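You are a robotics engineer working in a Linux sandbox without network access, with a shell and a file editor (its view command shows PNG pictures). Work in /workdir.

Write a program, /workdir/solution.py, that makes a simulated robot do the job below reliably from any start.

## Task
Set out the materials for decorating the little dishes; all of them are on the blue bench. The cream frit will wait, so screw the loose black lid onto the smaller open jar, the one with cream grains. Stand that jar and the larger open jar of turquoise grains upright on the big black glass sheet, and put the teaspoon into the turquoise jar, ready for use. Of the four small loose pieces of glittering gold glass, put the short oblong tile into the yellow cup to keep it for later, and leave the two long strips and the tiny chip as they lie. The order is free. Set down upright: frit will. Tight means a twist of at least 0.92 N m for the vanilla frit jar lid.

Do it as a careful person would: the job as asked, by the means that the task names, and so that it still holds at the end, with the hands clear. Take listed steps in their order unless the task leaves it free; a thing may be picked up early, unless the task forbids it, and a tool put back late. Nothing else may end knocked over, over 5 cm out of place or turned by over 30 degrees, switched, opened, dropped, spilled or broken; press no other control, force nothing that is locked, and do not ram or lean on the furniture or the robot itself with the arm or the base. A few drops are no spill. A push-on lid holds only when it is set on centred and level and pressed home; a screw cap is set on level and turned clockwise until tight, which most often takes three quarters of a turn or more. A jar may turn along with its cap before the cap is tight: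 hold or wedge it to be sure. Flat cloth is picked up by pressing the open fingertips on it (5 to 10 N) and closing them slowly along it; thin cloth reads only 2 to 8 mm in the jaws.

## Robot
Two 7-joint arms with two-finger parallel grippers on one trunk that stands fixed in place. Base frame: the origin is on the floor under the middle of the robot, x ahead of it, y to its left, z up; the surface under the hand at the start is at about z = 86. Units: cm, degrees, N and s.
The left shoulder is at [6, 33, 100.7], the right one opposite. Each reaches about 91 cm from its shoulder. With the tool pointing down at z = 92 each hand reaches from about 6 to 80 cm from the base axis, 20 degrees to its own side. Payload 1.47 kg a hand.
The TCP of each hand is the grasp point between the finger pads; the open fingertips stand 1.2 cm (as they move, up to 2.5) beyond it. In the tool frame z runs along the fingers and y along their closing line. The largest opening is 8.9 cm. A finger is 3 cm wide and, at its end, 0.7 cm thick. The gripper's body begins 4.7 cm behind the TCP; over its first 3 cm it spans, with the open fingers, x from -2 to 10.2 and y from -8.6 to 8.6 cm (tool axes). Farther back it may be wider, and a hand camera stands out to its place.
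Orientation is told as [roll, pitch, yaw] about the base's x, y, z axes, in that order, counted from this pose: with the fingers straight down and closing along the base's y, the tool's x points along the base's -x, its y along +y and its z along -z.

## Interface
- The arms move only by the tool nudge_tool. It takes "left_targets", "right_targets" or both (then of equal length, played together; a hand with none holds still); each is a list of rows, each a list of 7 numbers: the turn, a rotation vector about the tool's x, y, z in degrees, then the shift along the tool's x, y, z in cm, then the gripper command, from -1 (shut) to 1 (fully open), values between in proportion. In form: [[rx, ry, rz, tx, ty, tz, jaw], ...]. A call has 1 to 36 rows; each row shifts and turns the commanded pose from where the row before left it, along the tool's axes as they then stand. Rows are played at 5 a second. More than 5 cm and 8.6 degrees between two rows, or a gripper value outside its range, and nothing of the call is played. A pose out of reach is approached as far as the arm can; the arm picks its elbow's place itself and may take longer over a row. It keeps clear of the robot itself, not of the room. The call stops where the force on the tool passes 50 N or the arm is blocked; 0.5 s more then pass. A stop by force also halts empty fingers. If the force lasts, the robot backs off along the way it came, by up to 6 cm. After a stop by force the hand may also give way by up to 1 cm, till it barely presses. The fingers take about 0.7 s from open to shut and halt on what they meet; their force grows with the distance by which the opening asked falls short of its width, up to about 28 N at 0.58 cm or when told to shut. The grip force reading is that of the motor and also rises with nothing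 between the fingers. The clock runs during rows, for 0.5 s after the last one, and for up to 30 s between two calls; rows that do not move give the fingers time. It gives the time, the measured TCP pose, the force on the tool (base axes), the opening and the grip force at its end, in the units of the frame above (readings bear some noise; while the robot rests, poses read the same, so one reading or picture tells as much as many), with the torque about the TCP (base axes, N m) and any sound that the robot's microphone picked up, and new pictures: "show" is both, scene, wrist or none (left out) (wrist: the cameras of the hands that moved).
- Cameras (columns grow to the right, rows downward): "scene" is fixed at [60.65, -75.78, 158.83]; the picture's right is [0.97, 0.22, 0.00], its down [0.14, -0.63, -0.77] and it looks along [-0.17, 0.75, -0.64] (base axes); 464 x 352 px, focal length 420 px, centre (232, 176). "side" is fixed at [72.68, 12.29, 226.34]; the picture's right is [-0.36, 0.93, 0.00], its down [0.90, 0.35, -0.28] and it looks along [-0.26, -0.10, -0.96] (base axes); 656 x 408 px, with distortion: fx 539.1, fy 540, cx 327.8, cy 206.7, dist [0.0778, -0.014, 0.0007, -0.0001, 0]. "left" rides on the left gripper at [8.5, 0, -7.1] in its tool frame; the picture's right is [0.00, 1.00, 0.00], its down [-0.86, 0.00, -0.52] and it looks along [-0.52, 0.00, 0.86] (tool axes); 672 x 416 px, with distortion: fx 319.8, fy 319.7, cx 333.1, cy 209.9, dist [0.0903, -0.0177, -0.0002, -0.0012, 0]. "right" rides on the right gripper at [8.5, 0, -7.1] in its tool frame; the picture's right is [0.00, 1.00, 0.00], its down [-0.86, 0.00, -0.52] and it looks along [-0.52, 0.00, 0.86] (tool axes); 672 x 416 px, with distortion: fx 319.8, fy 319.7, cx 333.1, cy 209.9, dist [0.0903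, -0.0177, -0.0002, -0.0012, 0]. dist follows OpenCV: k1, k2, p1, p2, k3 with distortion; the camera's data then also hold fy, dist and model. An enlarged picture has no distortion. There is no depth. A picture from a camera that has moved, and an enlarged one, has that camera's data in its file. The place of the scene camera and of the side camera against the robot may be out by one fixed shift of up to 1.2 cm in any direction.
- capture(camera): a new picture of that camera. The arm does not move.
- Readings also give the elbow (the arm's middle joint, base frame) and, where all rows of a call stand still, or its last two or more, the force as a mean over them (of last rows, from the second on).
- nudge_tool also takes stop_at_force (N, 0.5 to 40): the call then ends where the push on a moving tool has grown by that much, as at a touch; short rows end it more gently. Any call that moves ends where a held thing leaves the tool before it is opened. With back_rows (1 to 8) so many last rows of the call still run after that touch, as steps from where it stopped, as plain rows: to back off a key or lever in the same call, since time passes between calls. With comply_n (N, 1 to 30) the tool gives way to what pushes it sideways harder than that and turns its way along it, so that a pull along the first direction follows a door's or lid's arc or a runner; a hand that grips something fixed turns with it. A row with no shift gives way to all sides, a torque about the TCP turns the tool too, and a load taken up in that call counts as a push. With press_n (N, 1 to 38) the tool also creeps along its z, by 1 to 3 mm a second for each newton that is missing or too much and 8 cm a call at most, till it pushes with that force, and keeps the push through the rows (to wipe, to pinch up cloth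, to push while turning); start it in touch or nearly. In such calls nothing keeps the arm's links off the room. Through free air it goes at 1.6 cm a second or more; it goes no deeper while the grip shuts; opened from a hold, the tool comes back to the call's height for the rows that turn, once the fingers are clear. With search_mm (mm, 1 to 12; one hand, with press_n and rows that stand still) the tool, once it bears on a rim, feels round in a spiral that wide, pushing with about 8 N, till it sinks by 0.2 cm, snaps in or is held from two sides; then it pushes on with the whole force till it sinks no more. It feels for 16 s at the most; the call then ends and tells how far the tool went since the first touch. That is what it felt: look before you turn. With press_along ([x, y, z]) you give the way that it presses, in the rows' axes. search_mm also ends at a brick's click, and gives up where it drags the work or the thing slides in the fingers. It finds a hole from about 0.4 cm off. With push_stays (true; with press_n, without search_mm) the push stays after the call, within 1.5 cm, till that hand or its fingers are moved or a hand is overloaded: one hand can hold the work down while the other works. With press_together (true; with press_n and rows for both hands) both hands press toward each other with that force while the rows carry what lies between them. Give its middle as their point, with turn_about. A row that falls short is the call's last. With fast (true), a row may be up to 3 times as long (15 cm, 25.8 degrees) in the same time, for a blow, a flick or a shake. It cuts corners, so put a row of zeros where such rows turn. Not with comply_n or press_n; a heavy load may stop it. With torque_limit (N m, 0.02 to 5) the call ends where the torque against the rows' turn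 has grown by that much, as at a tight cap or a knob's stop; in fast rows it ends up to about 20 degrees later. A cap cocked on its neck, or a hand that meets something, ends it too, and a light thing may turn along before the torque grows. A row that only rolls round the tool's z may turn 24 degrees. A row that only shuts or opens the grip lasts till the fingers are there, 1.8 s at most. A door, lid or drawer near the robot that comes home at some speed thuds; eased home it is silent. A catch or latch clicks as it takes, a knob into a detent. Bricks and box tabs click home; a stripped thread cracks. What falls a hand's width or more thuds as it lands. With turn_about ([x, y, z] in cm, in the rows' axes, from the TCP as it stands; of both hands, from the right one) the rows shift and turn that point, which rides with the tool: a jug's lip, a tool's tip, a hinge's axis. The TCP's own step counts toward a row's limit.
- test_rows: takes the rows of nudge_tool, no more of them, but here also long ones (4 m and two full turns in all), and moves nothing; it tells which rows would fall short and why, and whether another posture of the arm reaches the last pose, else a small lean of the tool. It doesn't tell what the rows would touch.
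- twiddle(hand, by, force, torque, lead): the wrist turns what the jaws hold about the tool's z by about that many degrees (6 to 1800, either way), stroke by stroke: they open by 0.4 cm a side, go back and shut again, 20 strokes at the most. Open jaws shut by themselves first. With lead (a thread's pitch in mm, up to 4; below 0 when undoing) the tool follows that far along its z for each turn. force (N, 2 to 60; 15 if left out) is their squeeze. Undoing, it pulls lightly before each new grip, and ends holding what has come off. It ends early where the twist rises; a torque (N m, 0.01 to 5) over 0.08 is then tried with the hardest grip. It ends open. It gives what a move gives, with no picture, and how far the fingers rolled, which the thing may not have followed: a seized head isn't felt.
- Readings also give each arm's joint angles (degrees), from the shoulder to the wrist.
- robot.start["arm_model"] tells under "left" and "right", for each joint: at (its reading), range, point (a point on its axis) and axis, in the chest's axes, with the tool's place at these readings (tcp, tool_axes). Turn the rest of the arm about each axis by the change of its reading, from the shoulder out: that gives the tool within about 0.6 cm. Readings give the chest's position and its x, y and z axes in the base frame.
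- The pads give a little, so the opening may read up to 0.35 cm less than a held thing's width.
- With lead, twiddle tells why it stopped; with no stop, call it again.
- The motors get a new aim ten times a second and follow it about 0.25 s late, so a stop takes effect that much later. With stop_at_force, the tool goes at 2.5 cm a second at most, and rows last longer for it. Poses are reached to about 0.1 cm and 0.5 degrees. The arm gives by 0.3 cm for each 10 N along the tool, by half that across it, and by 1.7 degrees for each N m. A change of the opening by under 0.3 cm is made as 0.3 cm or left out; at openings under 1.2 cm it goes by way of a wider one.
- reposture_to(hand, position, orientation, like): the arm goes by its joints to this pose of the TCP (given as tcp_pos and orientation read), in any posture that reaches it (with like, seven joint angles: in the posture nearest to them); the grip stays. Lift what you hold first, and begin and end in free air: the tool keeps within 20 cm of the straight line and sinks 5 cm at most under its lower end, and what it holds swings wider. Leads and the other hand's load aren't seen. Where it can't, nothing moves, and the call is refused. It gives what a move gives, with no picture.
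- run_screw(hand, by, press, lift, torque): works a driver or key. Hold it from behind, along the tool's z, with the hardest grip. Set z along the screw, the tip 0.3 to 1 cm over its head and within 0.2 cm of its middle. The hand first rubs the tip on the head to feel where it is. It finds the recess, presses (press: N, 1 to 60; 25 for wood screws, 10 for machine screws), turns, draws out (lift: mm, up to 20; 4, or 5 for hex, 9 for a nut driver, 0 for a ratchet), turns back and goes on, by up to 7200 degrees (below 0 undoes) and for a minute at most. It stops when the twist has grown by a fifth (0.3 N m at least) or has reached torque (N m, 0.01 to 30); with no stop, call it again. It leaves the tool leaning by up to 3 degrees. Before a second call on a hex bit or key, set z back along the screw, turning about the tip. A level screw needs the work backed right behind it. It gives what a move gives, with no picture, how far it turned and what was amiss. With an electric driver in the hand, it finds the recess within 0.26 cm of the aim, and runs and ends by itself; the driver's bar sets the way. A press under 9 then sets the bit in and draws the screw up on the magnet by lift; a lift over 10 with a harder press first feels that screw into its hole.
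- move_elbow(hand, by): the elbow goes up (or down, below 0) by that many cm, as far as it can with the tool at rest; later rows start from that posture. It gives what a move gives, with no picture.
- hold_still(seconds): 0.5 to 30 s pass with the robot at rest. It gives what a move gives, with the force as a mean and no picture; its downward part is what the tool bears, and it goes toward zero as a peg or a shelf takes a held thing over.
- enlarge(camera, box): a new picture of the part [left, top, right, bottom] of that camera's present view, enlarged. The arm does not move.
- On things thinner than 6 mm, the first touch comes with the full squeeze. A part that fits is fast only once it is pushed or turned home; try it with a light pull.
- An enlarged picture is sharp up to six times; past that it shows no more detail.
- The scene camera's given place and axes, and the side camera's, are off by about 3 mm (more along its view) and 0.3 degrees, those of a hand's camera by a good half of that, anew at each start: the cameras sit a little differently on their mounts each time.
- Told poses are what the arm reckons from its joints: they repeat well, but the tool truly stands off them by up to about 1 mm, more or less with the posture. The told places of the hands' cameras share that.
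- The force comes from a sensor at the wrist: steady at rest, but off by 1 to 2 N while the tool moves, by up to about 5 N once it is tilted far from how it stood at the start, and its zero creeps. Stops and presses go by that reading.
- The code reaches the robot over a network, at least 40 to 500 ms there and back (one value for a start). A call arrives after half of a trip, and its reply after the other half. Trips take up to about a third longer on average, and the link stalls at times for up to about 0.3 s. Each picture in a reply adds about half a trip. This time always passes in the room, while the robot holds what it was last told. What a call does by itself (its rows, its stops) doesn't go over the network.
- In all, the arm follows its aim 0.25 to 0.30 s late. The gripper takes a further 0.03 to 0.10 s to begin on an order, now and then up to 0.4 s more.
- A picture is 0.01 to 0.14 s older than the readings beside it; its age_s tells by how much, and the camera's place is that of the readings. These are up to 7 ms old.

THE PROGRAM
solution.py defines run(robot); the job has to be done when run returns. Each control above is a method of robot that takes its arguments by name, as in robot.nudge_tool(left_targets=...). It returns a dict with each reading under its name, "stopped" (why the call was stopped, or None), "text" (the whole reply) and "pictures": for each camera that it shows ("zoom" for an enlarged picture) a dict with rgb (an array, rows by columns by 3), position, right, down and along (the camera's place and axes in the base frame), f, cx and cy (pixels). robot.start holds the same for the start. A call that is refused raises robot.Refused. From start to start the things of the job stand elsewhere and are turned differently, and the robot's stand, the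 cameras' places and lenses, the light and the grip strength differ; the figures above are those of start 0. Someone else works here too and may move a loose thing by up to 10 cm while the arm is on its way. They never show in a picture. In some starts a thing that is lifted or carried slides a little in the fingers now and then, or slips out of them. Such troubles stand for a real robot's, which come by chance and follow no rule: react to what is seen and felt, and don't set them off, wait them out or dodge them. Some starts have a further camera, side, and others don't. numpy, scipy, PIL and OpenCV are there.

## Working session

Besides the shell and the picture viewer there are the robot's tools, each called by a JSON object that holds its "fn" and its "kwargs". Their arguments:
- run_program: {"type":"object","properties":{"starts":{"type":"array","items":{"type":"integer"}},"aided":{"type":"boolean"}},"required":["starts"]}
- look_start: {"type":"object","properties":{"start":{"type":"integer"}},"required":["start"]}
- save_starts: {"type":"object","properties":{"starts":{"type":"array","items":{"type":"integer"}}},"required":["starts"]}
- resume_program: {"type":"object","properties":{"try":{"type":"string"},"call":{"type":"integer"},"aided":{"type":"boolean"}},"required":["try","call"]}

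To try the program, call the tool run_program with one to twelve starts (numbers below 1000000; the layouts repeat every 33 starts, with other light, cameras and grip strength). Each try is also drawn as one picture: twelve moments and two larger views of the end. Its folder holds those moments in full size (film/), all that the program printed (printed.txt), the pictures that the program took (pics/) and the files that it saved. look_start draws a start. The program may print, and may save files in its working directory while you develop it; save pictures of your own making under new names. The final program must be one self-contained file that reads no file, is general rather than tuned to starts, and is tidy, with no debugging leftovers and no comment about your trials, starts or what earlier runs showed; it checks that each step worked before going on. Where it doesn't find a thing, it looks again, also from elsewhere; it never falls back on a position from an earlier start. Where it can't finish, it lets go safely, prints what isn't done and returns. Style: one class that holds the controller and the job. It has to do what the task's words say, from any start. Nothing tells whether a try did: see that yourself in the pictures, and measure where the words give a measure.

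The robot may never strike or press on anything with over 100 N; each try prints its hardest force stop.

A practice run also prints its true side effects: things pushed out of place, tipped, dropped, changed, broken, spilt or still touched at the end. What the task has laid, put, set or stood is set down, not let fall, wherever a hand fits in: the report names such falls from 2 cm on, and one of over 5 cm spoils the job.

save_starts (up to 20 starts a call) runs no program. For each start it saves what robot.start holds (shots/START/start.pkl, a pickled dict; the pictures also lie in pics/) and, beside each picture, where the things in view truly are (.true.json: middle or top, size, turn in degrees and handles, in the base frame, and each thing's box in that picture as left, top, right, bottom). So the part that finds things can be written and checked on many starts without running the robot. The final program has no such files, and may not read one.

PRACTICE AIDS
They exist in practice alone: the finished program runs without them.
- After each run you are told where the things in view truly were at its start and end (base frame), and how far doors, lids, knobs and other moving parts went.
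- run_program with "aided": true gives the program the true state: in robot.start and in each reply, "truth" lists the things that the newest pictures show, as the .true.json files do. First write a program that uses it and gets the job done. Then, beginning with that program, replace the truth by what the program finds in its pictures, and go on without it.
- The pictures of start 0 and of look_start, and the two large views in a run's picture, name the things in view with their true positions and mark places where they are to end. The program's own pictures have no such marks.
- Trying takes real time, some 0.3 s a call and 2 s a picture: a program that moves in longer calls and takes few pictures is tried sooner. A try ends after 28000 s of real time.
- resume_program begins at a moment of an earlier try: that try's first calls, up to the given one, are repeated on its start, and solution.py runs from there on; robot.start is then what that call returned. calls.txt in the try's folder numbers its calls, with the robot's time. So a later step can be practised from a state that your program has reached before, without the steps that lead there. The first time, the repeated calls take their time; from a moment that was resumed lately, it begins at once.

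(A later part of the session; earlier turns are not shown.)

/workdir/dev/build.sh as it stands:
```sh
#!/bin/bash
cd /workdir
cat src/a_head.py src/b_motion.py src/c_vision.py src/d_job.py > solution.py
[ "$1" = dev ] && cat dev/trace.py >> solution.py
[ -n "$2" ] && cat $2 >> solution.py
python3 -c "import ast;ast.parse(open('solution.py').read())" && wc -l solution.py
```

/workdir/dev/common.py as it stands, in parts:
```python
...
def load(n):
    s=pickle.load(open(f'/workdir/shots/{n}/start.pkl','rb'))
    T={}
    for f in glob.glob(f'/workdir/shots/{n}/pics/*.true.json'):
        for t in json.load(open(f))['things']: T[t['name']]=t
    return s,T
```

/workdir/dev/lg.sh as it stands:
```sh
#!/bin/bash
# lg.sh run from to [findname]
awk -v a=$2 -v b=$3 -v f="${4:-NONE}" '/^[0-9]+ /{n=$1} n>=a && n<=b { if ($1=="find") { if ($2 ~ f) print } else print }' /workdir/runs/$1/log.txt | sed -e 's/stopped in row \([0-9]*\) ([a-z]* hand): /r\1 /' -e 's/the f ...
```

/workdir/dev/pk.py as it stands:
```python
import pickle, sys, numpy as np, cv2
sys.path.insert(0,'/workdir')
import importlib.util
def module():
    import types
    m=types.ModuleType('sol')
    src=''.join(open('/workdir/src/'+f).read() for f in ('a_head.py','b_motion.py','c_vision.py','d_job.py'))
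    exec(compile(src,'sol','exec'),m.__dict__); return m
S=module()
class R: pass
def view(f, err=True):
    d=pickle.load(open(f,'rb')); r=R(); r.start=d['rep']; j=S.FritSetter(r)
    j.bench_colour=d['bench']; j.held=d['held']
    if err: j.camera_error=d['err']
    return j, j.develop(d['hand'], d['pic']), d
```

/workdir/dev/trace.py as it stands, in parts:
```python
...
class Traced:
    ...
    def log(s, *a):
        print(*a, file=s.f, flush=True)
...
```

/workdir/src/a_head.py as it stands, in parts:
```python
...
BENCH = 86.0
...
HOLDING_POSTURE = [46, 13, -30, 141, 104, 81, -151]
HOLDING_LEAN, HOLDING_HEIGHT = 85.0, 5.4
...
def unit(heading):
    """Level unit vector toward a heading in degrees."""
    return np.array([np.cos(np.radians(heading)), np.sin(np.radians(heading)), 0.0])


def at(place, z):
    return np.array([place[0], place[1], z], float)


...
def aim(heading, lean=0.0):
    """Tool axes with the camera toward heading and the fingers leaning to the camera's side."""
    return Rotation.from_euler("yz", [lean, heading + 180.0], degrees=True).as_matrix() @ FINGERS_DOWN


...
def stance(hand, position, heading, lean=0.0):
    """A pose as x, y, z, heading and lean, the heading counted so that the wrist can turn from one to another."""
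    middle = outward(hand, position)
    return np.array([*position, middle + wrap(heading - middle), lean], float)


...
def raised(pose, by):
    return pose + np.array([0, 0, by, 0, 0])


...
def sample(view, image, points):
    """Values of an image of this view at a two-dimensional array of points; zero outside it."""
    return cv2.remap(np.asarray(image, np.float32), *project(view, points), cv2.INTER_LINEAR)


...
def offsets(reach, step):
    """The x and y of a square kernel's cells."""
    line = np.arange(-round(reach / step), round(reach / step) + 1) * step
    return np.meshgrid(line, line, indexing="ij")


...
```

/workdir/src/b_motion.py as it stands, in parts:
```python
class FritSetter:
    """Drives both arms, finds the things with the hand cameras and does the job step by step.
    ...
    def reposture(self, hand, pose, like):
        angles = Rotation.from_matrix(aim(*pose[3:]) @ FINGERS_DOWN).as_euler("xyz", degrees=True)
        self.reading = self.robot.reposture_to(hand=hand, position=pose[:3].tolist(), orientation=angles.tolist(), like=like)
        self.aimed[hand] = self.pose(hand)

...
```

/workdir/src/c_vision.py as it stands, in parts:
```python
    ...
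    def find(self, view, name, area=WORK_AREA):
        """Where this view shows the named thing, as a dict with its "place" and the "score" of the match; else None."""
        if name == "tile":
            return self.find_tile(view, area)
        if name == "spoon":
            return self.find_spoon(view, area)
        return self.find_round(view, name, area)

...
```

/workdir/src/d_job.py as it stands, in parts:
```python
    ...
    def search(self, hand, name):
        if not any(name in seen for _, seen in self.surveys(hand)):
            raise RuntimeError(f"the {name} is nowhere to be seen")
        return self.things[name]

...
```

```bash
cd /workdir && sed -n 295,392p runs/015_start3/log.txt | cut -c1-230 | grep -v "find \(lid\|vanilla\|cup\)"
```

```text
93 251.2 surveys>to_viewpoint>fly l n14 p=[34.91,11.89,126.47] o=[-0.1,-0.2,0.5] F=[-0.1,0.2,0.1] M=[-0.01,0.0,-0.02] w=2.38 g=0.0 q7=-156 
94 locate>search>surveys capture {'camera': 'left'} tile[63.1,10.3,86.6]/-119/7 cup[33.0,20.6,88.8]/33/0 van[46.2,-2.8,90.5]/27/0 tur[44.7,-24.6,91.5]/92/0 spn[33.5,-47.7,86.7]/73/0 lid[41.0,9.0,86.8]/-90/0
        find spoon None
        find tile {'place': [62.56, 10.26], 'heading': 26.07, 'score': 0.77}
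        find turquoise {'place': [44.66, -24.4], 'score': 0.36, 'grown': -0.07}
95 257.7 surveys>to_viewpoint>fly l n14 p=[44.93,17.85,121.48] o=[-0.2,-0.1,90.2] F=[-0.5,0.1,0.1] M=[-0.01,-0.07,-0.02] w=2.38 g=0.1 q7=-76 
96 locate>search>surveys capture {'camera': 'left'} tile[63.1,10.3,86.6]/-119/7 cup[33.0,20.6,88.8]/33/0 van[46.2,-2.8,90.5]/27/0 tur[44.7,-24.6,91.5]/92/0 spn[33.5,-47.7,86.7]/73/0 lid[41.0,9.0,86.8]/-90/0
        find spoon None
        find tile {'place': [62.94, 10.48], 'heading': 62.95, 'score': 0.91}
        find turquoise None
97 263.0 locate>sight>fly l n9 p=[32.98,26.96,101.5] o=[-0.2,-0.1,90.2] F=[-0.4,0.6,0.1] M=[-0.09,-0.07,0.0] w=2.38 g=0.0 q7=-103 
98 tile_is_kept>locate>sight capture {'camera': 'left'} tile[63.1,10.3,86.6]/-119/7 cup[33.0,20.6,88.8]/33/0 van[46.2,-2.8,90.5]/27/0 tur[44.7,-24.6,91.5]/92/0 spn[33.5,-47.7,86.7]/73/0 lid[41.0,9.0,86.8]/-90/0
99 267.4 surveys>to_viewpoint>fly l n14 p=[34.97,11.82,126.47] o=[0.0,-0.1,0.2] F=[-0.4,0.2,-0.4] M=[-0.02,-0.06,-0.01] w=2.38 g=0.1 q7=-157 
100 locate>search>surveys capture {'camera': 'left'} tile[63.1,10.3,86.6]/-119/7 cup[33.0,20.6,88.8]/33/0 van[46.2,-2.8,90.5]/27/0 tur[44.7,-24.6,91.5]/92/0 spn[33.5,-47.7,86.7]/73/0 lid[41.0,9.0,86.8]/-90/0
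        find spoon None
        find tile {'place': [62.52, 10.27], 'heading': 26.0, 'score': 0.77}
        find turquoise None
101 273.5 surveys>to_viewpoint>fly l n13 p=[44.9,17.89,121.39] o=[0.1,0.2,90.3] F=[-0.1,0.3,-0.4] M=[-0.03,-0.03,-0.02] w=2.38 g=0.1 q7=-78 
FREE HANDS
102 280.7 park>to_viewpoint>fly l n31 p=[38.0,49.99,120.09] o=[0.1,-0.1,-45.2] F=[-0.2,0.6,-0.2] M=[-0.08,-0.04,-0.01] w=2.38 g=0.0 q7=75 
103 288.8 surveys>to_viewpoint>fly r n36 p=[35.35,-18.1,125.76] o=[0.1,-0.4,-50.9] F=[0.2,-0.6,-0.4] M=[0.1,0.03,-0.01] w=8.88 g=0.0 q7=-98 
104 291.3 surveys>to_viewpoint>fly r n8 p=[34.91,-11.9,126.8] o=[0.0,0.1,0.1] F=[0.4,-0.6,-0.5] M=[0.11,0.06,-0.01] w=8.88 g=0.0 q7=-142 
105 stand_turquoise>free_spots>surveys capture {'camera': 'right'} tile[63.1,10.3,86.6]/-119/7 cup[33.0,20.6,88.8]/33/0 van[46.2,-2.8,90.5]/27/0 tur[44.7,-24.6,91.5]/92/0 spn[33.5,-47.7,86.7]/73/0
        find spoon {'place': [33.59, -47.73], 'heading': 73.66, 'score': 0.94}
        find tile {'place': [62.66, 9.91], 'heading': 17.49, 'score': 0.78}
        find turquoise {'place': [44.78, -24.79], 'score': 1.0, 'grown': -0.0}
106 295.5 carry>take_round>set_jaws r n2 p=[34.93,-11.95,126.85] o=[0.1,0.1,0.1] F=[0.0,-0.8,-0.3] M=[0.13,0.01,-0.01] w=8.42 g=0.0 q7=-142 
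107 302.1 locate>sight>fly r n28 p=[44.71,-24.77,105.0] o=[-0.1,-0.2,162.0] F=[0.3,-0.1,-0.4] M=[0.02,0.04,0.0] w=8.42 g=0.2 q7=31 
108 take_round>locate>sight capture {'camera': 'right'} tile[63.1,10.3,86.6]/-119/7 cup[33.0,20.6,88.8]/33/0 van[46.2,-2.8,90.5]/27/0 tur[44.7,-24.6,91.5]/92/0 spn[33.5,-47.7,86.7]/73/0 lid[41.0,9.0,86.8]/-90/0
        find spoon None
        find turquoise {'place': [44.91, -24.43], 'score': 0.97, 'grown': 0.04}
        find turquoise {'place': [44.91, -24.43], 'score': 0.97, 'grown': 0.04}
109 308.9 locate>sight>fly r n25 p=[44.85,-24.31,105.0] o=[0.0,-0.1,-17.9] F=[-0.2,0.0,0.1] M=[0.0,-0.03,0.0] w=8.42 g=0.1 q7=-143 
110 take_round>locate>sight capture {'camera': 'right'} tile[63.1,10.3,86.6]/-119/7 cup[33.0,20.6,88.8]/33/0 van[46.2,-2.8,90.5]/27/0 tur[44.7,-24.6,91.5]/92/0 spn[33.5,-47.7,86.7]/73/0 lid[41.0,9.0,86.8]/-90/0
        find spoon None
        find turquoise {'place': [44.79, -24.75], 'score': 0.9, 'grown': 0.03}
        find turquoise {'place': [44.79, -24.75], 'score': 0.9, 'grown': 0.03}
111 312.2 stand_turquoise>carry>take_round r n7 p=[44.76,-24.55,99.7] o=[0.0,-0.1,-18.0] F=[0.4,-0.4,0.0] M=[0.08,0.05,0.0] w=8.42 g=0.1 q7=-143 
112 314.8 stand_turquoise>carry>take_round r n8 p=[44.8,-24.54,97.13] o=[0.0,-0.1,-18.0] F=[0.2,-0.2,-0.4] M=[0.04,0.03,0.0] w=8.42 g=0.0 q7=-143 
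113 316.9 take_round>grasp>set_jaws r n2 p=[44.8,-24.57,97.24] o=[0.0,-0.2,-18.1] F=[0.0,-1.3,1.8] M=[0.1,0.07,0.01] w=6.47 g=27.9 q7=-143 
114 318.0 carry>take_round>grasp r n1 p=[44.8,-24.57,97.24] o=[0.0,-0.2,-18.1] F=[0.2,-1.0,2.2] M=[0.05,0.08,0.0] w=6.47 g=27.8 q7=-143 
115 319.7 stand_turquoise>carry r n4 p=[44.82,-24.56,98.94] o=[-0.1,-0.1,-18.1] F=[0.2,-0.1,-5.0] M=[0.02,0.03,-0.01] w=6.47 g=27.7 q7=-143 
116 326.9 stand_turquoise>carry>fly r n26 p=[58.73,-19.55,98.92] o=[-0.1,-0.1,-18.1] F=[-0.3,0.1,-5.3] M=[-0.01,-0.05,0.0] w=6.4 g=25.3 q7=-152 
117 330.3 stand_turquoise>carry>touch_down r n18 p=[58.81,-19.6,97.68] o=[0.0,-0.2,-18.1] F=[0.4,-0.7,-2.7] M=[0.12,0.01,-0.02] w=6.4 g=24.5 q7=-153 STOP stopped in row 13 (right hand): the force on the tool changed by as much as 
118 331.8 carry>release>set_jaws r n2 p=[58.76,-19.6,97.67] o=[0.0,-0.2,-18.1] F=[0.5,-0.3,-0.8] M=[0.05,0.08,0.0] w=8.25 g=0.0 q7=-153 
119 333.7 locate>sight>fly r n5 p=[58.81,-19.58,105.28] o=[-0.2,0.1,-18.1] F=[0.4,0.0,-0.6] M=[0.02,0.05,-0.01] w=8.28 g=0.0 q7=-152 
120 stand_turquoise>locate>sight capture {'camera': 'right'} tile[63.1,10.3,86.6]/-119/7 cup[33.0,20.6,88.8]/33/0 van[46.2,-2.8,90.5]/27/0 tur[58.7,-19.5,91.8]/86/0 spn[33.5,-47.7,86.7]/73/0 lid[41.0,9.0,86.8]/-90/0
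        find turquoise {'place': [58.9, -19.51], 'score': 0.93, 'grown': 0.03}
        find turquoise {'place': [58.9, -19.51], 'score': 0.93, 'grown': 0.03}
121 335.8 park>to_viewpoint>fly l n2 p=[38.01,49.96,120.01] o=[0.1,-0.1,-45.2] F=[-0.4,0.3,-0.2] M=[-0.04,-0.06,-0.01] w=2.38 g=0.1 q7=74 
122 337.7 put_spoon>set_jaws r n2 p=[58.8,-19.57,105.25] o=[-0.2,0.1,-18.1] F=[0.1,-0.1,-0.7] M=[0.02,0.01,-0.01] w=2.81 g=0.1 q7=-152 
123 341.6 locate>sight>fly r n15 p=[33.62,-47.81,100.07] o=[0.0,0.2,-106.2] F=[0.1,-0.6,-0.3] M=[0.1,0.01,-0.01] w=2.81 g=0.0 q7=-82 
124 put_spoon>locate>sight capture {'camera': 'right'} tile[63.1,10.3,86.6]/-119/7 cup[33.0,20.6,88.8]/33/0 van[46.2,-2.8,90.5]/27/0 tur[58.7,-19.5,91.8]/86/0 spn[33.5,-47.7,86.7]/73/0
        find spoon {'place': [33.73, -47.45], 'heading': 73.56, 'score': 0.8}
        find spoon {'place': [33.73, -47.45], 'heading': 73.56, 'score': 0.8}
125 345.7 put_spoon r n10 p=[32.77,-50.89,90.43] o=[-0.2,29.9,-106.3] F=[0.5,-0.5,-0.3] M=[0.11,0.06,0.04] w=2.81 g=0.0 q7=-108 
126 349.2 put_spoon>touch_down r n15 p=[32.77,-50.85,88.87] o=[-0.2,30.0,-106.3] F=[0.4,-0.3,0.4] M=[0.05,0.06,0.04] w=2.81 g=0.0 q7=-109 STOP stopped in row 13 (right hand): the force on the tool changed by as much as was asked; 
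127 350.5 put_spoon>grasp>set_jaws r n2 p=[32.77,-50.85,88.88] o=[-0.2,29.9,-106.3] F=[0.6,-0.2,0.3] M=[0.03,0.03,0.02] w=0.79 g=28.7 q7=-109 
128 351.7 put_spoon>grasp r n1 p=[32.77,-50.85,88.88] o=[-0.2,29.9,-106.3] F=[0.6,-0.1,0.1] M=[0.03,0.06,0.04] w=0.79 g=28.2 q7=-109 
129 353.6 put_spoon r n5 p=[32.74,-50.8,90.85] o=[-0.2,29.9,-106.3] F=[0.5,-0.7,-1.2] M=[0.16,0.04,0.04] w=0.79 g=28.0 q7=-107 
130 359.9 put_spoon>skim r n27 p=[49.42,-30.89,90.77] o=[0.2,30.0,-106.1] F=[0.0,-0.4,-0.8] M=[0.09,-0.02,-0.01] w=0.79 g=28.0 q7=-96 
131 363.6 locate>sight>fly r n14 p=[58.94,-19.43,105.38] o=[0.0,0.1,-75.8] F=[0.2,0.0,-0.4] M=[0.01,0.03,-0.01] w=0.79 g=27.7 q7=-102 
132 put_spoon>locate>sight capture {'camera': 'right'} tile[63.1,10.3,86.6]/-119/7 cup[33.0,20.6,88.8]/33/0 van[46.2,-2.8,90.5]/27/0 tur[58.7,-19.5,91.8]/86/0 spn[58.5,-17.7,101.9]/105/30 lid[41.0,9.0,86.8]/-90/0
        find turquoise {'place': [58.94, -19.63], 'score': 0.69, 'grown': 0.01}
        find turquoise {'place': [58.94, -19.63], 'score': 0.67, 'grown': 0.01}
133 367.3 put_spoon>fly r n10 p=[59.05,-19.56,109.55] o=[-0.3,-49.9,-75.4] F=[0.0,0.2,-0.8] M=[-0.05,0.0,-0.01] w=0.79 g=27.6 q7=-87 
134 371.4 put_spoon>touch_down r n16 p=[59.08,-19.56,101.65] o=[-0.3,-49.8,-75.4] F=[0.0,-0.2,-0.9] M=[-0.03,-0.01,0.01] w=0.79 g=27.9 q7=-81 
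135 375.1 put_spoon>touch_down r n23 p=[59.05,-19.58,99.21] o=[-0.3,-49.8,-75.5] F=[0.3,-0.1,0.1] M=[0.04,0.02,-0.02] w=0.79 g=27.9 q7=-80 STOP stopped in row 14 (right hand): the force on the tool changed by as much as was asked;
136 376.5 put_spoon>release>set_jaws r n2 p=[59.04,-19.6,99.2] o=[0.5,-49.8,-76.1] F=[0.0,-0.5,-0.4] M=[0.04,0.0,0.02] w=1.58 g=0.0 q7=-80 
137 379.2 put_spoon r n9 p=[57.51,-13.67,104.33] o=[0.5,-49.8,-76.1] F=[0.0,-0.4,-0.3] M=[0.04,0.0,0.01] w=1.58 g=0.0 q7=-81 
138 380.9 put_spoon>withdraw r n4 p=[57.52,-13.71,106.97] o=[0.5,-49.8,-76.1] F=[0.0,-0.3,-0.2] M=[0.03,0.0,0.02] w=1.58 g=0.0 q7=-82 
139 383.4 locate>sight>fly r n8 p=[58.87,-19.63,110.03] o=[0.3,-0.1,-75.8] F=[0.0,-0.6,-0.6] M=[0.11,0.02,0.0] w=1.58 g=0.1 q7=-102 
140 put_spoon>locate>sight capture {'camera': 'right'} tile[63.1,10.3,86.6]/-119/7 cup[33.0,20.6,88.8]/33/0 van[46.2,-2.8,90.5]/27/0 tur[58.7,-19.5,91.8]/86/0 spn[59.6,-21.6,95.7]/109/72 lid[41.0,9.0,86.8]/-90/0
        find turquoise {'place': [58.89, -19.54], 'score': 0.98, 'grown': 0.03}
        find turquoise {'place': [58.89, -19.54], 'score': 0.98, 'grown': 0.03}
        find spoon {'place': [62.54, -39.24], 'heading': 101.07, 'score': 0.55}
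FREE HANDS
```

```bash
cd /workdir && grep -n "tile_is_kept.*capture" runs/015_start*/log.txt | awk -F: '{print $1, $3}' | awk '{print $1,$2}' | sort -u -k1,1 | head -20; cat dev/m.py; W=250 dev/lg.sh 015_start5 100 123 'lid|vanilla'
```

```text
runs/015_start0/log.txt 24
runs/015_start12/log.txt 19
runs/015_start16/log.txt 26
runs/015_start27/log.txt 9
runs/015_start3/log.txt 9
runs/015_start31/log.txt 24
runs/015_start4/log.txt 8
runs/015_start5/log.txt 19
runs/015_start6/log.txt 9
runs/015_start7/log.txt 23
runs/015_start8/log.txt 24
runs/015_start9/log.txt 24
import cv2,sys,numpy as np
def m(files,out='/tmp/v/a.png',cols=2,W=672,H=416):
    ims=[]
    for f in files:
        im=cv2.imread(f) if isinstance(f,str) else f
        k=min(W/im.shape[1],H/im.shape[0]); 
        if abs(k-1)>0.03: im=cv2.resize(im,None,fx=k,fy=k,interpolation=cv2.INTER_AREA if k<1 else cv2.INTER_CUBIC)
        can=np.zeros((H,W,3),np.uint8); im=im[:H,:W]; can[:im.shape[0],:im.shape[1]]=im
        if isinstance(f,str): cv2.putText(can,f.split('/')[-1],(5,15),0,0.5,(0,255,255),1)
        ims.append(can)
    while len(ims)%cols: ims.append(np.zeros_like(ims[0]))
    cv2.imwrite(out,np.vstack([np.hstack(ims[i:i+cols]) for i in range(0,len(ims),cols)]))
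if __name__=='__main__': m(sys.argv[2:],'/tmp/v/'+sys.argv[1]+'.png')
100 put_spoon>L>s CAP tile[45.0,47.3,86.5]/-131/0 cup[44.8,47.2,88.8]/-68/0 van[46.5,5.9,90.5]/-136/0 tur[58.4,-9.7,91.8]/111/0 spn[60.0,-10.8,95.3]/155/73 lid[41.0,19.0,86.8]/-90/0
        find vanilla None
101 254.5 park>to_viewpoint>fly r n36 p=[39.61,-46.91,119.39] o=[-0.4,-0.1,67.2] F=[0.1,-0.6,-0.2] M=[0.1,0.01,-0.01] w=1.64 g=0.0 q7=107 
102 256.0 park>to_viewpoint>fly r n4 p=[38.04,-49.99,120.11] o=[0.1,-0.3,44.9] F=[-0.2,-0.5,-0.4] M=[0.08,-0.04,-0.01] w=1.64 g=0.1 q7=123 
103 257.1 start_lid>take_round>set_jaws l n2 p=[37.96,49.99,119.97] o=[-0.2,0.0,-45.2] F=[0.0,-0.3,-0.6] M=[0.04,0.01,-0.01] w=8.56 g=0.1 q7=66 
104 264.1 L>s>fly l n31 p=[40.55,18.79,97.45] o=[0.0,-0.2,117.9] F=[-0.3,-0.2,-0.3] M=[0.04,-0.04,-0.01] w=8.56 g=0.1 q7=-75 
105 take_round>L>s CAP tile[45.0,47.3,86.5]/-131/0 cup[44.8,47.2,88.8]/-68/0 van[46.5,5.9,90.5]/-136/0 tur[58.4,-9.7,91.8]/111/0 spn[60.0,-10.9,95.3]/154/73 lid[41.0,19.0,86.8]/-90/0
        find lid {'place': [40.92, 18.86], 'score': 0.74, 'grown': -0.0}
        find vanilla None
        find lid {'place': [40.92, 18.86], 'score': 0.74, 'grown': -0.0}
106 270.2 L>s>fly l n25 p=[40.96,18.82,97.46] o=[0.2,0.1,-62.4] F=[-0.3,-0.3,-0.6] M=[0.04,-0.04,-0.01] w=8.56 g=0.1 q7=86 
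107 take_round>L>s CAP tile[45.0,47.3,86.5]/-131/0 cup[44.8,47.2,88.8]/-68/0 van[46.5,5.9,90.5]/-136/0 tur[58.4,-9.7,91.8]/111/0 spn[60.0,-10.9,95.3]/154/73 lid[41.0,19.0,86.8]/-90/0
        find lid {'place': [40.82, 19.03], 'score': 0.73, 'grown': -0.02}
        find vanilla None
        find lid {'place': [40.83, 19.03], 'score': 0.73, 'grown': -0.02}
108 272.9 start_lid>take_round l n8 p=[40.9,18.95,90.64] o=[0.2,0.1,-62.4] F=[0.0,-0.3,-0.4] M=[0.05,0.0,-0.02] w=8.56 g=0.0 q7=86 
109 275.2 start_lid>take_round l n8 p=[40.94,18.91,88.08] o=[0.2,0.1,-62.4] F=[-0.4,-0.1,-0.3] M=[0.02,-0.05,-0.01] w=8.56 g=0.1 q7=86 
110 276.8 take_round>grasp>set_jaws l n2 p=[40.94,18.92,88.08] o=[0.2,0.1,-62.4] F=[-0.1,0.0,-0.3] M=[0.01,-0.01,-0.01] w=6.56 g=28.1 q7=86 
111 277.8 start_lid>take_round>grasp l n1 p=[40.94,18.92,88.08] o=[0.2,0.1,-62.4] F=[-0.4,0.0,-0.3] M=[0.01,-0.05,-0.01] w=6.56 g=28.0 q7=86 
112 279.4 start_lid l n4 p=[40.93,18.93,89.59] o=[0.2,0.1,-62.4] F=[-0.2,-0.2,-0.8] M=[0.04,-0.02,-0.01] w=6.56 g=27.7 q7=86 
113 280.7 start_lid>skim l n3 p=[41.59,17.2,89.57] o=[0.2,0.1,-62.4] F=[0.3,-0.2,-0.6] M=[0.02,0.05,-0.01] w=6.56 g=28.2 q7=88 
114 283.4 L>s>fly l n10 p=[48.36,1.29,98.54] o=[0.1,-0.1,-64.1] F=[0.2,-0.4,-0.4] M=[0.05,0.03,-0.01] w=6.52 g=26.6 q7=110 
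115 start_lid>L>s CAP tile[45.0,47.3,86.5]/-131/0 cup[44.8,47.2,88.8]/-68/0 van[46.5,5.9,90.5]/-136/0 tur[58.4,-9.7,91.8]/111/0 spn[60.0,-10.9,95.3]/154/73 lid[48.5,1.5,98.3]/-90/4
        find vanilla {'place': [46.41, 5.74], 'score': 0.89, 'grown': 0.02}
        find vanilla {'place': [46.41, 5.74], 'score': 0.89, 'grown': 0.02}
116 286.2 start_lid>seat_lid l n8 p=[46.53,5.67,97.58] o=[0.0,0.3,-64.1] F=[-0.2,-0.2,-0.8] M=[0.03,-0.02,-0.01] w=6.52 g=26.2 q7=104 
117 287.6 start_lid>seat_lid l n3 p=[46.54,5.67,97.59] o=[0.0,0.3,-64.1] F=[-0.4,-0.3,-0.8] M=[0.06,-0.05,-0.01] w=6.52 g=26.3 q7=104 
118 291.4 start_lid>seat_lid>touch_down l n23 p=[46.54,5.69,96.23] o=[0.0,0.3,-64.1] F=[0.3,-0.1,-0.1] M=[0.05,0.04,-0.01] w=6.52 g=26.4 q7=103 STOP r16 touch
119 299.4 start_lid l n36 p=[46.53,5.57,96.2] o=[-0.2,0.3,33.2] F=[-1.2,-1.8,8.2] M=[-0.01,0.29,0.04] w=6.52 g=26.6 q7=-145 
120 301.2 start_lid>release>set_jaws l n2 p=[46.53,5.61,96.17] o=[-0.1,0.4,33.0] F=[0.0,0.0,-0.4] M=[0.0,0.0,-0.01] w=7.72 g=0.0 q7=-145 
121 302.4 park>to_viewpoint>fly r n2 p=[37.99,-49.99,120.02] o=[0.1,-0.3,45.0] F=[0.3,-0.7,-0.2] M=[0.1,0.04,0.0] w=1.64 g=0.0 q7=123 
122 304.1 L>s>fly l n5 p=[46.33,5.83,105.33] o=[-0.1,-0.1,33.6] F=[0.2,-0.2,-0.6] M=[0.03,0.04,-0.01] w=7.72 g=0.0 q7=-141 
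123 tighten_lid>L>s CAP tile[45.0,47.3,86.5]/-131/0 cup[44.8,47.2,88.8]/-68/0 van[45.8,5.3,90.5]/46/0 tur[58.4,-9.7,91.8]/111/0 spn[60.0,-10.8,95.3]/154/72 lid[56.1,10.5,87.1]/-148/180
```

```bash
cd /workdir && mkdir -p /tmp/v && grep -n "start_lid>locate>sight capture" runs/015_start*/log.txt | awk -F: '{print $1, $3}' | awk '{print $1,$2}'; cat > /tmp/t1.py <<'E'
import sys; sys.path.insert(0,'/workdir/dev')
from pk import *; from m import m
import pickle
fs=['015_start5/v115_left','015_start0/v%03d_left'%int(sys.argv[1]),'015_start8/v024_left','015_start7/v023_left']
m([pickle.load(open('/workdir/runs/'+f+'.pkl','rb'))['pic']['rgb'][...,::-1].copy() for f in fs])
E
n=$(grep "start_lid>locate>sight capture" runs/015_start0/log.txt | head -1 | cut -d' ' -f1); python3 /tmp/t1.py $n
```

```text
runs/015_start0/log.txt 76
runs/015_start12/log.txt 107
runs/015_start16/log.txt 167
runs/015_start27/log.txt 83
runs/015_start31/log.txt 77
runs/015_start4/log.txt 83
runs/015_start5/log.txt 115
runs/015_start6/log.txt 98
runs/015_start7/log.txt 150
runs/015_start8/log.txt 142
runs/015_start9/log.txt 152
```

View /tmp/v/a.png

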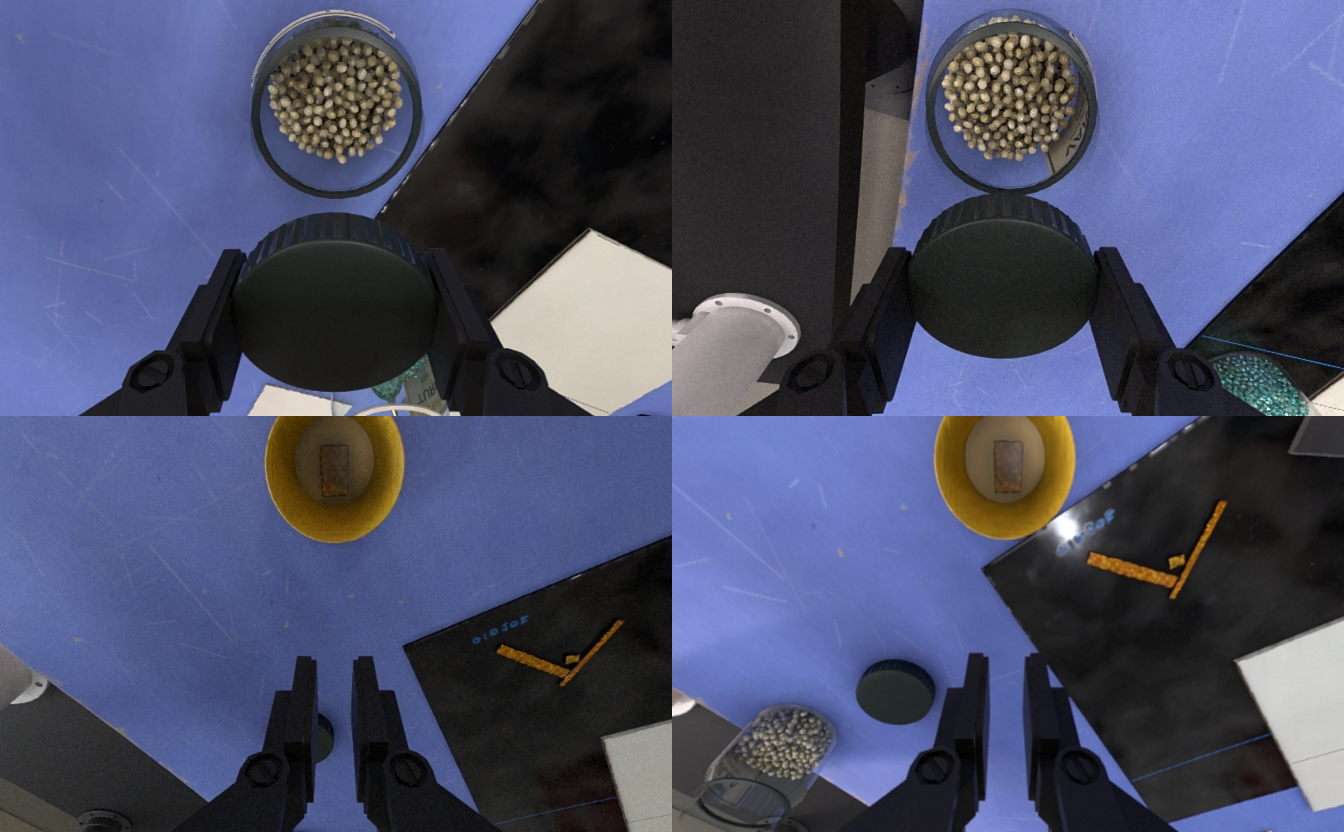

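```bash
cd /workdir && cat > /tmp/t2.py <<'E'
import sys,glob,re; sys.path.insert(0,'/workdir/dev')
from pk import *
for d in sorted(glob.glob('/workdir/runs/015_*')):
    seen=set()
    for l in open(d+'/log.txt'):
        if 'tile_is_kept>locate>sight capture' in l:
            n=int(l.split()[0]); cup=re.search(r'cup\[([^\]]*)\]',l); tile=re.search(r'tile\[([^\]]*)\]',l)
            if not cup: continue
            c=np.array(eval(cup.group(1))); t=np.array(eval(tile.group(1))) if tile else c+50
            inside=np.hypot(*(c-t)[:2])<3
            if inside in seen: continue
            seen.add(inside)
            j,v,_=view(f'{d}/v{n:03d}_left.pkl')
            x,y=S.offsets(1.9,0.1)
            col=S.sample(v,v['colour'],S.at(c,86.5)+np.dstack([x,y,0*x]))
            L=np.log(col+0.01); m=np.hypot(x,y)<1.9
            w=(L[...,0]-L[...,2])
            hp=cv2.GaussianBlur(L,(0,0),0.8)-cv2.GaussianBlur(L,(0,0),3)
            print(d[-8:],n,inside,'warm',round(np.percentile(w[m],80)-np.percentile(w[m],20),2),'rgb spread',np.round(np.percentile(L[m],90,axis=0)-np.percentile(L[m],10,axis=0),2),'hp95',np.round(np.percentile(abs(hp[m]),92,axis=0),3))
E
python3 /tmp/t2.py
```

```text
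5_start0 24 True warm 0.64 rgb spread [0.47 0.59 1.11] hp95 [0.624 0.598 0.55 ]
_start12 19 False warm 0.09 rgb spread [0.23 0.28 0.37] hp95 [0.021 0.021 0.024]
_start12 44 True warm 0.2 rgb spread [0.51 0.62 0.8 ] hp95 [0.089 0.095 0.135]
_start16 26 True warm 0.41 rgb spread [0.53 0.66 1.01] hp95 [0.091 0.108 0.17 ]
_start27 9 False warm 0.08 rgb spread [0.29 0.31 0.37] hp95 [0.025 0.025 0.029]
_start27 30 True warm 0.65 rgb spread [0.47 0.58 1.12] hp95 [0.114 0.124 0.236]
5_start3 9 False warm 0.08 rgb spread [0.24 0.26 0.32] hp95 [0.023 0.021 0.024]
_start31 24 True warm 0.62 rgb spread [0.43 0.57 1.08] hp95 [0.106 0.117 0.2  ]
5_start4 8 False warm 0.16 rgb spread [0.28 0.31 0.42] hp95 [0.024 0.025 0.043]
5_start4 30 True warm 0.6 rgb spread [0.51 0.63 1.13] hp95 [0.097 0.11  0.198]
5_start5 19 False warm 0.09 rgb spread [0.3  0.36 0.43] hp95 [0.019 0.019 0.02 ]
5_start5 48 True warm 0.37 rgb spread [0.44 0.56 0.86] hp95 [0.095 0.104 0.168]
5_start6 9 False warm 0.21 rgb spread [0.18 0.18 0.44] hp95 [0.027 0.028 0.058]
5_start6 44 True warm 0.68 rgb spread [0.45 0.56 1.14] hp95 [0.103 0.108 0.215]
5_start7 23 True warm 0.13 rgb spread [0.35 0.43 0.56] hp95 [0.084 0.086 0.115]
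5_start8 24 True warm 0.22 rgb spread [0.41 0.5  0.66] hp95 [0.088 0.078 0.107]
5_start9 24 True warm 0.2 rgb spread [0.62 0.73 0.93] hp95 [0.09  0.085 0.113]
```

```bash
cd /workdir && cat > dev/holds.py <<'E'
import sys,glob,re
for d in sorted(sum((glob.glob(f'/workdir/runs/{a}*') for a in sys.argv[1:]),[])):
    cur={}
    for l in open(d+'/log.txt'):
        m=re.match(r'(\d+) ([\d.]+) (\S+) ([lr]) n\d+ p=\[([^\]]*)\].* w=([\d.-]+) g=([\d.-]+)',l)
        if not m: continue
        n,t,where,h,p,w,g=m.groups(); w=float(w); g=float(g); z=float(p.split(',')[2])
        if where.endswith('grasp'): cur[h]=[(n,w,g,z,where)]
        elif h in cur:
            if 'release' in where or g<2.5:
                ws=[c[1] for c in cur[h]]; gs=[c[2] for c in cur[h]]
                lost='release' not in where
                flag='LOST z %.1f>%.1f %s'%(cur[h][-1][3],z,where) if lost else ('SLIDE' if ws[0]-min(ws)>0.025 else '')
                if flag or '-v' in sys.argv: print(d.split('/')[-1],cur[h][0][0],n,cur[h][0][4][:22],'w',ws[0],min(ws),max(ws),'g',gs[0],min(gs),flag)
                del cur[h]
            else: cur[h].append((n,w,g,z,where))
E
python3 dev/holds.py 015 -v
```

```text
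015_start0 12 19 keep_tile>grasp w 1.8 1.8 1.8 g 10.5 10.1 
015_start0 37 41 carry>take_round>grasp w 6.51 6.48 6.51 g 27.5 27.0 SLIDE
015_start0 51 59 put_spoon>grasp w 0.81 0.81 0.81 g 27.6 27.4 
015_start0 73 81 start_lid>take_round>g w 6.63 6.63 6.63 g 27.7 27.3 
015_start0 130 135 carry>take_round>grasp w 6.63 6.63 6.63 g 27.7 27.4 
015_start12 12 14 keep_tile>grasp w 1.79 1.79 1.79 g 10.3 10.3 LOST z 90.3>90.2 keep_tile>skim
015_start12 32 39 keep_tile>grasp w 1.79 1.79 1.79 g 10.2 10.2 
015_start12 62 66 carry>take_round>grasp w 6.55 6.55 6.55 g 28.0 28.0 
015_start12 77 81 put_spoon>grasp w 0.81 0.0 0.81 g 27.9 21.5 SLIDE
015_start12 104 120 start_lid>take_round>g w 6.53 6.53 6.53 g 28.0 27.4 
015_start12 167 171 carry>take_round>grasp w 6.68 6.68 6.68 g 27.9 27.1 
015_start16 14 21 keep_tile>grasp w 1.81 1.81 1.81 g 9.4 9.3 
015_start16 113 117 carry>take_round>grasp w 6.59 6.59 6.59 g 28.1 27.6 
015_start16 127 130 put_spoon>grasp w 0.84 0.0 0.84 g 27.8 21.2 SLIDE
015_start16 141 148 put_spoon>grasp w 0.8 0.8 0.8 g 27.3 27.3 
015_start16 163 176 start_lid>take_round>g w 6.68 6.68 6.68 g 28.2 27.5 
015_start16 223 228 carry>take_round>grasp w 6.59 6.59 6.59 g 27.6 26.8 
015_start27 18 25 keep_tile>grasp w 1.79 1.79 1.79 g 9.5 9.5 
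015_start27 43 47 carry>take_round>grasp w 6.56 6.56 6.56 g 28.3 27.5 
015_start27 57 65 put_spoon>grasp w 0.8 0.8 0.8 g 28.4 27.4 
015_start27 80 88 start_lid>take_round>g w 6.64 6.64 6.64 g 28.0 27.7 
015_start27 147 152 carry>take_round>grasp w 6.69 6.69 6.69 g 27.8 27.4 
015_start3 36 38 keep_tile>grasp w 1.82 1.82 1.82 g 11.1 11.1 LOST z 90.3>90.2 keep_tile>skim
015_start3 114 118 carry>take_round>grasp w 6.47 6.4 6.47 g 27.8 24.5 SLIDE
015_start3 128 136 put_spoon>grasp w 0.79 0.79 0.79 g 28.2 27.6 
015_start31 12 19 keep_tile>grasp w 1.8 1.8 1.8 g 6.7 6.7 
015_start31 37 41 carry>take_round>grasp w 6.6 6.53 6.6 g 28.4 26.2 SLIDE
015_start31 51 59 put_spoon>grasp w 0.79 0.79 0.79 g 28.3 27.4 
015_start31 73 82 start_lid>take_round>g w 6.6 6.55 6.6 g 27.5 27.0 SLIDE
015_start31 152 157 carry>take_round>grasp w 6.65 6.65 6.65 g 27.2 27.2 
015_start4 18 25 keep_tile>grasp w 1.82 1.82 1.82 g 8.7 7.9 
015_start4 43 47 carry>take_round>grasp w 6.4 6.4 6.4 g 28.2 27.6 
015_start4 57 65 put_spoon>grasp w 0.79 0.79 0.79 g 28.2 27.4 
015_start4 79 88 start_lid>take_round>g w 6.6 6.6 6.6 g 27.8 27.6 
015_start4 164 169 carry>take_round>grasp w 6.57 6.57 6.57 g 28.2 27.6 
015_start5 12 14 keep_tile>grasp w 1.8 1.8 1.8 g 8.6 8.2 LOST z 90.2>90.2 keep_tile>skim
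015_start5 36 43 keep_tile>grasp w 1.8 1.8 1.8 g 10.7 10.1 
015_start5 61 66 carry>take_round>grasp w 6.48 6.48 6.48 g 28.1 27.6 
015_start5 76 77 put_spoon>grasp w 0.0 0.0 0.0 g 22.3 22.3 LOST z 88.9>88.9 put_spoon>grasp>set_jaws
015_start5 88 96 put_spoon>grasp w 0.8 0.8 0.8 g 27.8 27.5 
015_start5 111 120 start_lid>take_round>g w 6.56 6.52 6.56 g 28.0 26.2 SLIDE
015_start6 32 39 keep_tile>grasp w 1.82 1.82 1.82 g 7.2 6.6 
015_start6 57 62 carry>take_round>grasp w 6.53 6.53 6.53 g 27.6 27.5 
015_start6 73 80 put_spoon>grasp w 0.79 0.76 0.79 g 27.8 27.8 SLIDE
015_start6 94 103 start_lid>take_round>g w 6.6 6.6 6.6 g 28.1 27.3 
015_start6 148 153 carry>take_round>grasp w 6.57 6.57 6.57 g 28.2 27.4 
015_start7 12 18 keep_tile>grasp w 1.79 1.79 1.79 g 7.9 7.8 
015_start7 110 114 carry>take_round>grasp w 6.51 6.44 6.51 g 27.5 25.8 SLIDE
015_start7 124 132 put_spoon>grasp w 0.82 0.82 0.82 g 28.4 27.6 
015_start7 147 155 start_lid>take_round>g w 6.67 6.67 6.67 g 27.8 27.5 
015_start8 12 19 keep_tile>grasp w 1.8 1.8 1.8 g 8.2 7.8 
015_start8 101 106 carry>take_round>grasp w 6.6 6.6 6.6 g 28.5 27.6 
015_start8 116 124 put_spoon>grasp w 0.8 0.8 0.8 g 27.9 27.8 
015_start8 138 151 start_lid>take_round>g w 6.6 6.6 6.6 g 28.0 27.0 
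015_start8 203 208 carry>take_round>grasp w 6.68 6.68 6.68 g 27.9 27.1 
015_start9 12 19 keep_tile>grasp w 1.79 1.79 1.79 g 7.3 7.2 
015_start9 111 115 carry>take_round>grasp w 6.38 6.38 6.38 g 27.7 27.7 
015_start9 126 134 put_spoon>grasp w 0.8 0.8 0.8 g 28.6 27.9 
015_start9 148 157 start_lid>take_round>g w 6.69 6.69 6.69 g 27.9 27.3 
015_start9 228 233 carry>take_round>grasp w 6.69 6.69 6.69 g 27.9 27.7 
```

```bash
cd /workdir && W=330 dev/lg.sh 015_start12 77 84 spoon | grep -v find; W=330 dev/lg.sh 015_start16 127 133 spoon| grep -v find;  W=300 dev/lg.sh 015_start31 73 83; W=200 dev/lg.sh 015_start31 152 157
```

```text
77 187.3 put_spoon>grasp r n1 p=[43.09,-46.51,88.88] o=[0.0,30.1,39.1] F=[-0.3,-0.4,0.2] M=[0.03,0.0,-0.02] w=0.81 g=27.9 q7=142 
78 188.9 put_spoon r n5 p=[43.1,-46.51,90.84] o=[0.0,30.0,39.1] F=[-0.1,-0.4,-0.5] M=[0.04,-0.01,0.0] w=0.81 g=28.7 q7=141 
79 192.3 put_spoon>skim r n14 p=[49.77,-35.43,90.84] o=[0.0,30.1,39.1] F=[-0.2,-0.4,-0.3] M=[0.06,-0.04,-0.01] w=0.81 g=27.4 q7=148 
80 194.0 L>s>fly r n11 p=[54.39,-27.63,99.78] o=[0.2,15.1,51.7] F=[0.6,0.0,-0.3] M=[0.01,0.09,-0.01] w=0.0 g=21.5 q7=139 STOP r7 the held thing left the tool; the commanded pose is now the
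FREE HANDS
81 195.1 withdraw>release>set_jaws r n2 p=[54.34,-27.64,99.77] o=[0.2,15.0,51.6] F=[0.2,-0.3,-0.3] M=[0.03,0.03,-0.01] w=1.2 g=0.1 q7=140 
82 196.9 freed>free_hands>withdraw r n6 p=[54.37,-27.63,107.0] o=[0.2,15.0,51.6] F=[0.3,-0.2,-0.4] M=[0.02,0.06,-0.01] w=1.2 g=0.0 q7=138 
83 197.9 park>to_viewpoint>fly l n2 p=[37.96,50.01,120.04] o=[0.2,0.2,-45.2] F=[-0.3,0.3,0.1] M=[-0.04,-0.05,-0.01] w=1.33 g=0.1 q7=137 
84 199.3 put_spoon>set_jaws r n2 p=[54.37,-27.62,106.99] o=[0.2,15.0,51.6] F=[0.2,-0.4,-0.4] M=[0.06,0.05,0.0] w=2.81 g=0.1 q7=138 
127 296.9 put_spoon>grasp r n1 p=[39.98,-33.89,88.96] o=[-0.1,30.3,-8.9] F=[1.3,0.3,0.3] M=[-0.01,0.14,0.04] w=0.84 g=27.8 q7=-175 
128 298.7 put_spoon r n5 p=[39.94,-33.9,90.94] o=[-0.1,30.2,-8.8] F=[1.2,0.2,-0.4] M=[0.0,0.15,0.05] w=0.84 g=28.1 q7=-175 
129 300.6 L>s>fly r n12 p=[51.1,-22.79,97.61] o=[0.2,16.2,-17.5] F=[0.6,0.0,-0.3] M=[0.02,0.1,0.02] w=0.0 g=21.2 q7=-154 STOP r6 the held thing left the tool; the commanded pose is now the
FREE HANDS
130 301.8 withdraw>release>set_jaws r n2 p=[51.1,-22.81,97.62] o=[0.2,16.1,-17.6] F=[0.8,-0.1,-0.4] M=[0.04,0.13,0.02] w=1.2 g=0.0 q7=-154 
131 303.7 freed>free_hands>withdraw r n6 p=[51.06,-22.8,107.03] o=[0.2,16.1,-17.6] F=[0.8,-0.2,-0.4] M=[0.06,0.12,0.01] w=1.2 g=0.0 q7=-152 
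132 304.9 park>to_viewpoint>fly l n2 p=[38.02,50.0,120.01] o=[0.1,0.1,-45.2] F=[-0.5,-0.1,-0.2] M=[0.01,-0.07,-0.02] w=2.31 g=0.0 q7=72 
133 306.2 put_spoon>set_jaws r n2 p=[51.07,-22.81,107.0] o=[0.2,16.2,-17.6] F=[0.6,-0.1,-0.3] M=[0.05,0.1,0.02] w=2.79 g=0.1 q7=-152 
73 178.3 start_lid>take_round>grasp l n1 p=[45.94,8.86,88.21] o=[-0.2,0.0,-90.8] F=[0.5,-0.1,0.1] M=[0.01,0.07,0.02] w=6.6 g=27.5 q7=116 
74 179.7 start_lid l n4 p=[45.93,8.88,89.69] o=[-0.2,0.0,-90.8] F=[0.1,-0.3,-0.3] M=[0.05,0.02,0.0] w=6.6 g=27.3 q7=117 
75 183.9 start_lid>skim l n18 p=[39.77,-6.35,89.77] o=[-0.2,0.0,-90.8] F=[0.3,0.3,-0.3] M=[-0.04,0.06,0.0] w=6.6 g=27.5 q7=132 
76 186.7 L>s>fly l n10 p=[34.98,-23.03,98.71] o=[-0.2,0.2,-90.3] F=[0.4,-0.1,-0.1] M=[0.02,0.06,0.01] w=6.6 g=27.6 q7=146 
77 start_lid>L>s CAP tile[36.8,36.3,86.5]/-121/0 cup[37.0,36.5,88.8]/83/0 van[34.9,-18.1,90.5]/-59/0 tur[64.3,-16.3,91.8]/51/0 spn[64.2,-14.2,95.5]/-86/73 lid[35.0,-22.9,97.3]/-89/0
78 189.2 start_lid>seat_lid l n8 p=[34.73,-18.39,97.73] o=[-0.2,0.2,-90.3] F=[0.1,0.0,0.2] M=[0.0,0.01,0.02] w=6.55 g=27.4 q7=144 
79 190.4 start_lid>seat_lid l n3 p=[34.74,-18.39,97.74] o=[-0.2,0.2,-90.3] F=[0.2,0.1,0.2] M=[-0.02,0.01,0.01] w=6.55 g=27.4 q7=144 
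80 194.0 start_lid>seat_lid>touch_down l n23 p=[34.78,-18.4,96.59] o=[-0.2,0.2,-90.3] F=[0.2,0.1,0.7] M=[0.01,0.04,0.01] w=6.55 g=27.3 q7=143 STOP r15 touch
81 201.8 start_lid l n36 p=[34.79,-18.42,96.15] o=[-0.2,0.0,7.3] F=[-0.2,-0.5,0.0] M=[0.05,0.05,0.01] w=6.55 g=27.0 q7=-109 
82 203.0 start_lid>release>set_jaws l n2 p=[34.78,-18.43,96.14] o=[-0.2,0.0,7.3] F=[0.2,-0.2,0.3] M=[0.04,0.03,0.0] w=7.75 g=0.0 q7=-109 
83 204.0 park>to_viewpoint>fly r n2 p=[38.03,-49.97,120.02] o=[0.0,0.0,44.9] F=[0.1,-0.2,-0.1] M=[0.03,0.01,0.01] w=1.6 g=0.1 q7=112 
152 351.4 carry>take_round>grasp l n1 p=[34.58,-18.3,95.77] o=[0.0,-0.1,-0.6] F=[0.4,0.5,2.8] M=[0.08,0.1,0.02] w=6.65 g=27.2 q7=-117 
153 352.8 stand_vanilla>carry l n4 p=[34.56,-18.28,97.52] o=[-0.1,-0.1,-0.6] F=[0.7,-0.2,-1.8] M=[0.04,0.11,-0.01] w=6.65 g=27.6 q7=-118 
154 362.0 stand_vanilla>carry>fly l n36 p=[50.52,-4.9,97.53] o=[-0.1,-0.1,-0.6] F=[0.5,-0.1,-2.1] M=[0.03,0.09,0.0] w=6.65 g=27.8 q7=-139 
155 368.9 stand_vanilla>carry>fly l n26 p=[64.84,-0.33,97.5] o=[-0.1,-0.1,-0.6] F=[0.9,-0.1,-1.7] M=[0.01,0.13,0.0] w=6.65 g=27.6 q7=-150 
156 372.3 stand_vanilla>carry>touch_down l n18 p=[64.82,-0.37,96.06] o=[0.0,-0.1,-0.6] F=[0.5,-0.2,-1.2] M=[0.06,0.07,0.01] w=6.65 g=28.0 q7=-150 STOP r14 touch
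157 373.6 carry>release>set_jaws l n2 p=[64.82,-0.37,96.07] o=[0.0,-0.1,-0.6] F=[0.6,-0.4,0.4] M=[0.07,0.1,0.01] w=8.45 g=0.1 q7=-150 
```

```bash
cd /workdir && grep -n "^16[01] \|^161" runs/015_start7/calls.txt | cut -c1-200; cat > dev/x_hold.py <<'E'


def run(robot):
    job = FritSetter(robot)
    hand = "right"
    std = stance(hand, (40, -15, 117), 90, 85)
    job.reposture(hand, std, HOLDING_POSTURE)
    print(job.reading["right_joint angles"], job.reading["right_elbow"])
    def rows_for(corners):
        rows = []; pos, axes = job.aimed[hand]
        for pose in corners:
            new = aim(*pose[3:])
            turn = Rotation.from_matrix(axes.T @ new).as_rotvec(degrees=True)
            rows.append([float(v) for v in [*turn, *(axes.T @ (pose[:3] - pos)), 1]])
            pos, axes = pose[:3], new
        return rows
    first = True
    for heading in (90, 110, 70):
        for x in (27, 30, 36, 44, 52, 58):
            line = []
            for y in (-28, -15, 0, 12, 21, 30):
                back, on = [stance(hand, at((x, y), BENCH + HOLDING_HEIGHT) - b * unit(heading), heading, HOLDING_LEAN) for b in (5.0, 0.0)]
                rep = robot.test_rows(right_targets=rows_for([raised(back, 25), back, on]))
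                if first: print({k: v for k, v in rep.items() if k != "pictures"}); first = False
                t = rep["text"]
                line.append("ok" if "short" not in t else t[t.find("row"):][:70].replace("\n", " "))
            print(heading, x, " | ".join(line))
E
dev/build.sh dev dev/x_hold.py
```

```text
160:160 412.5 s nudge_tool
161:161 414.3 s nudge_tool
1094 solution.py
```

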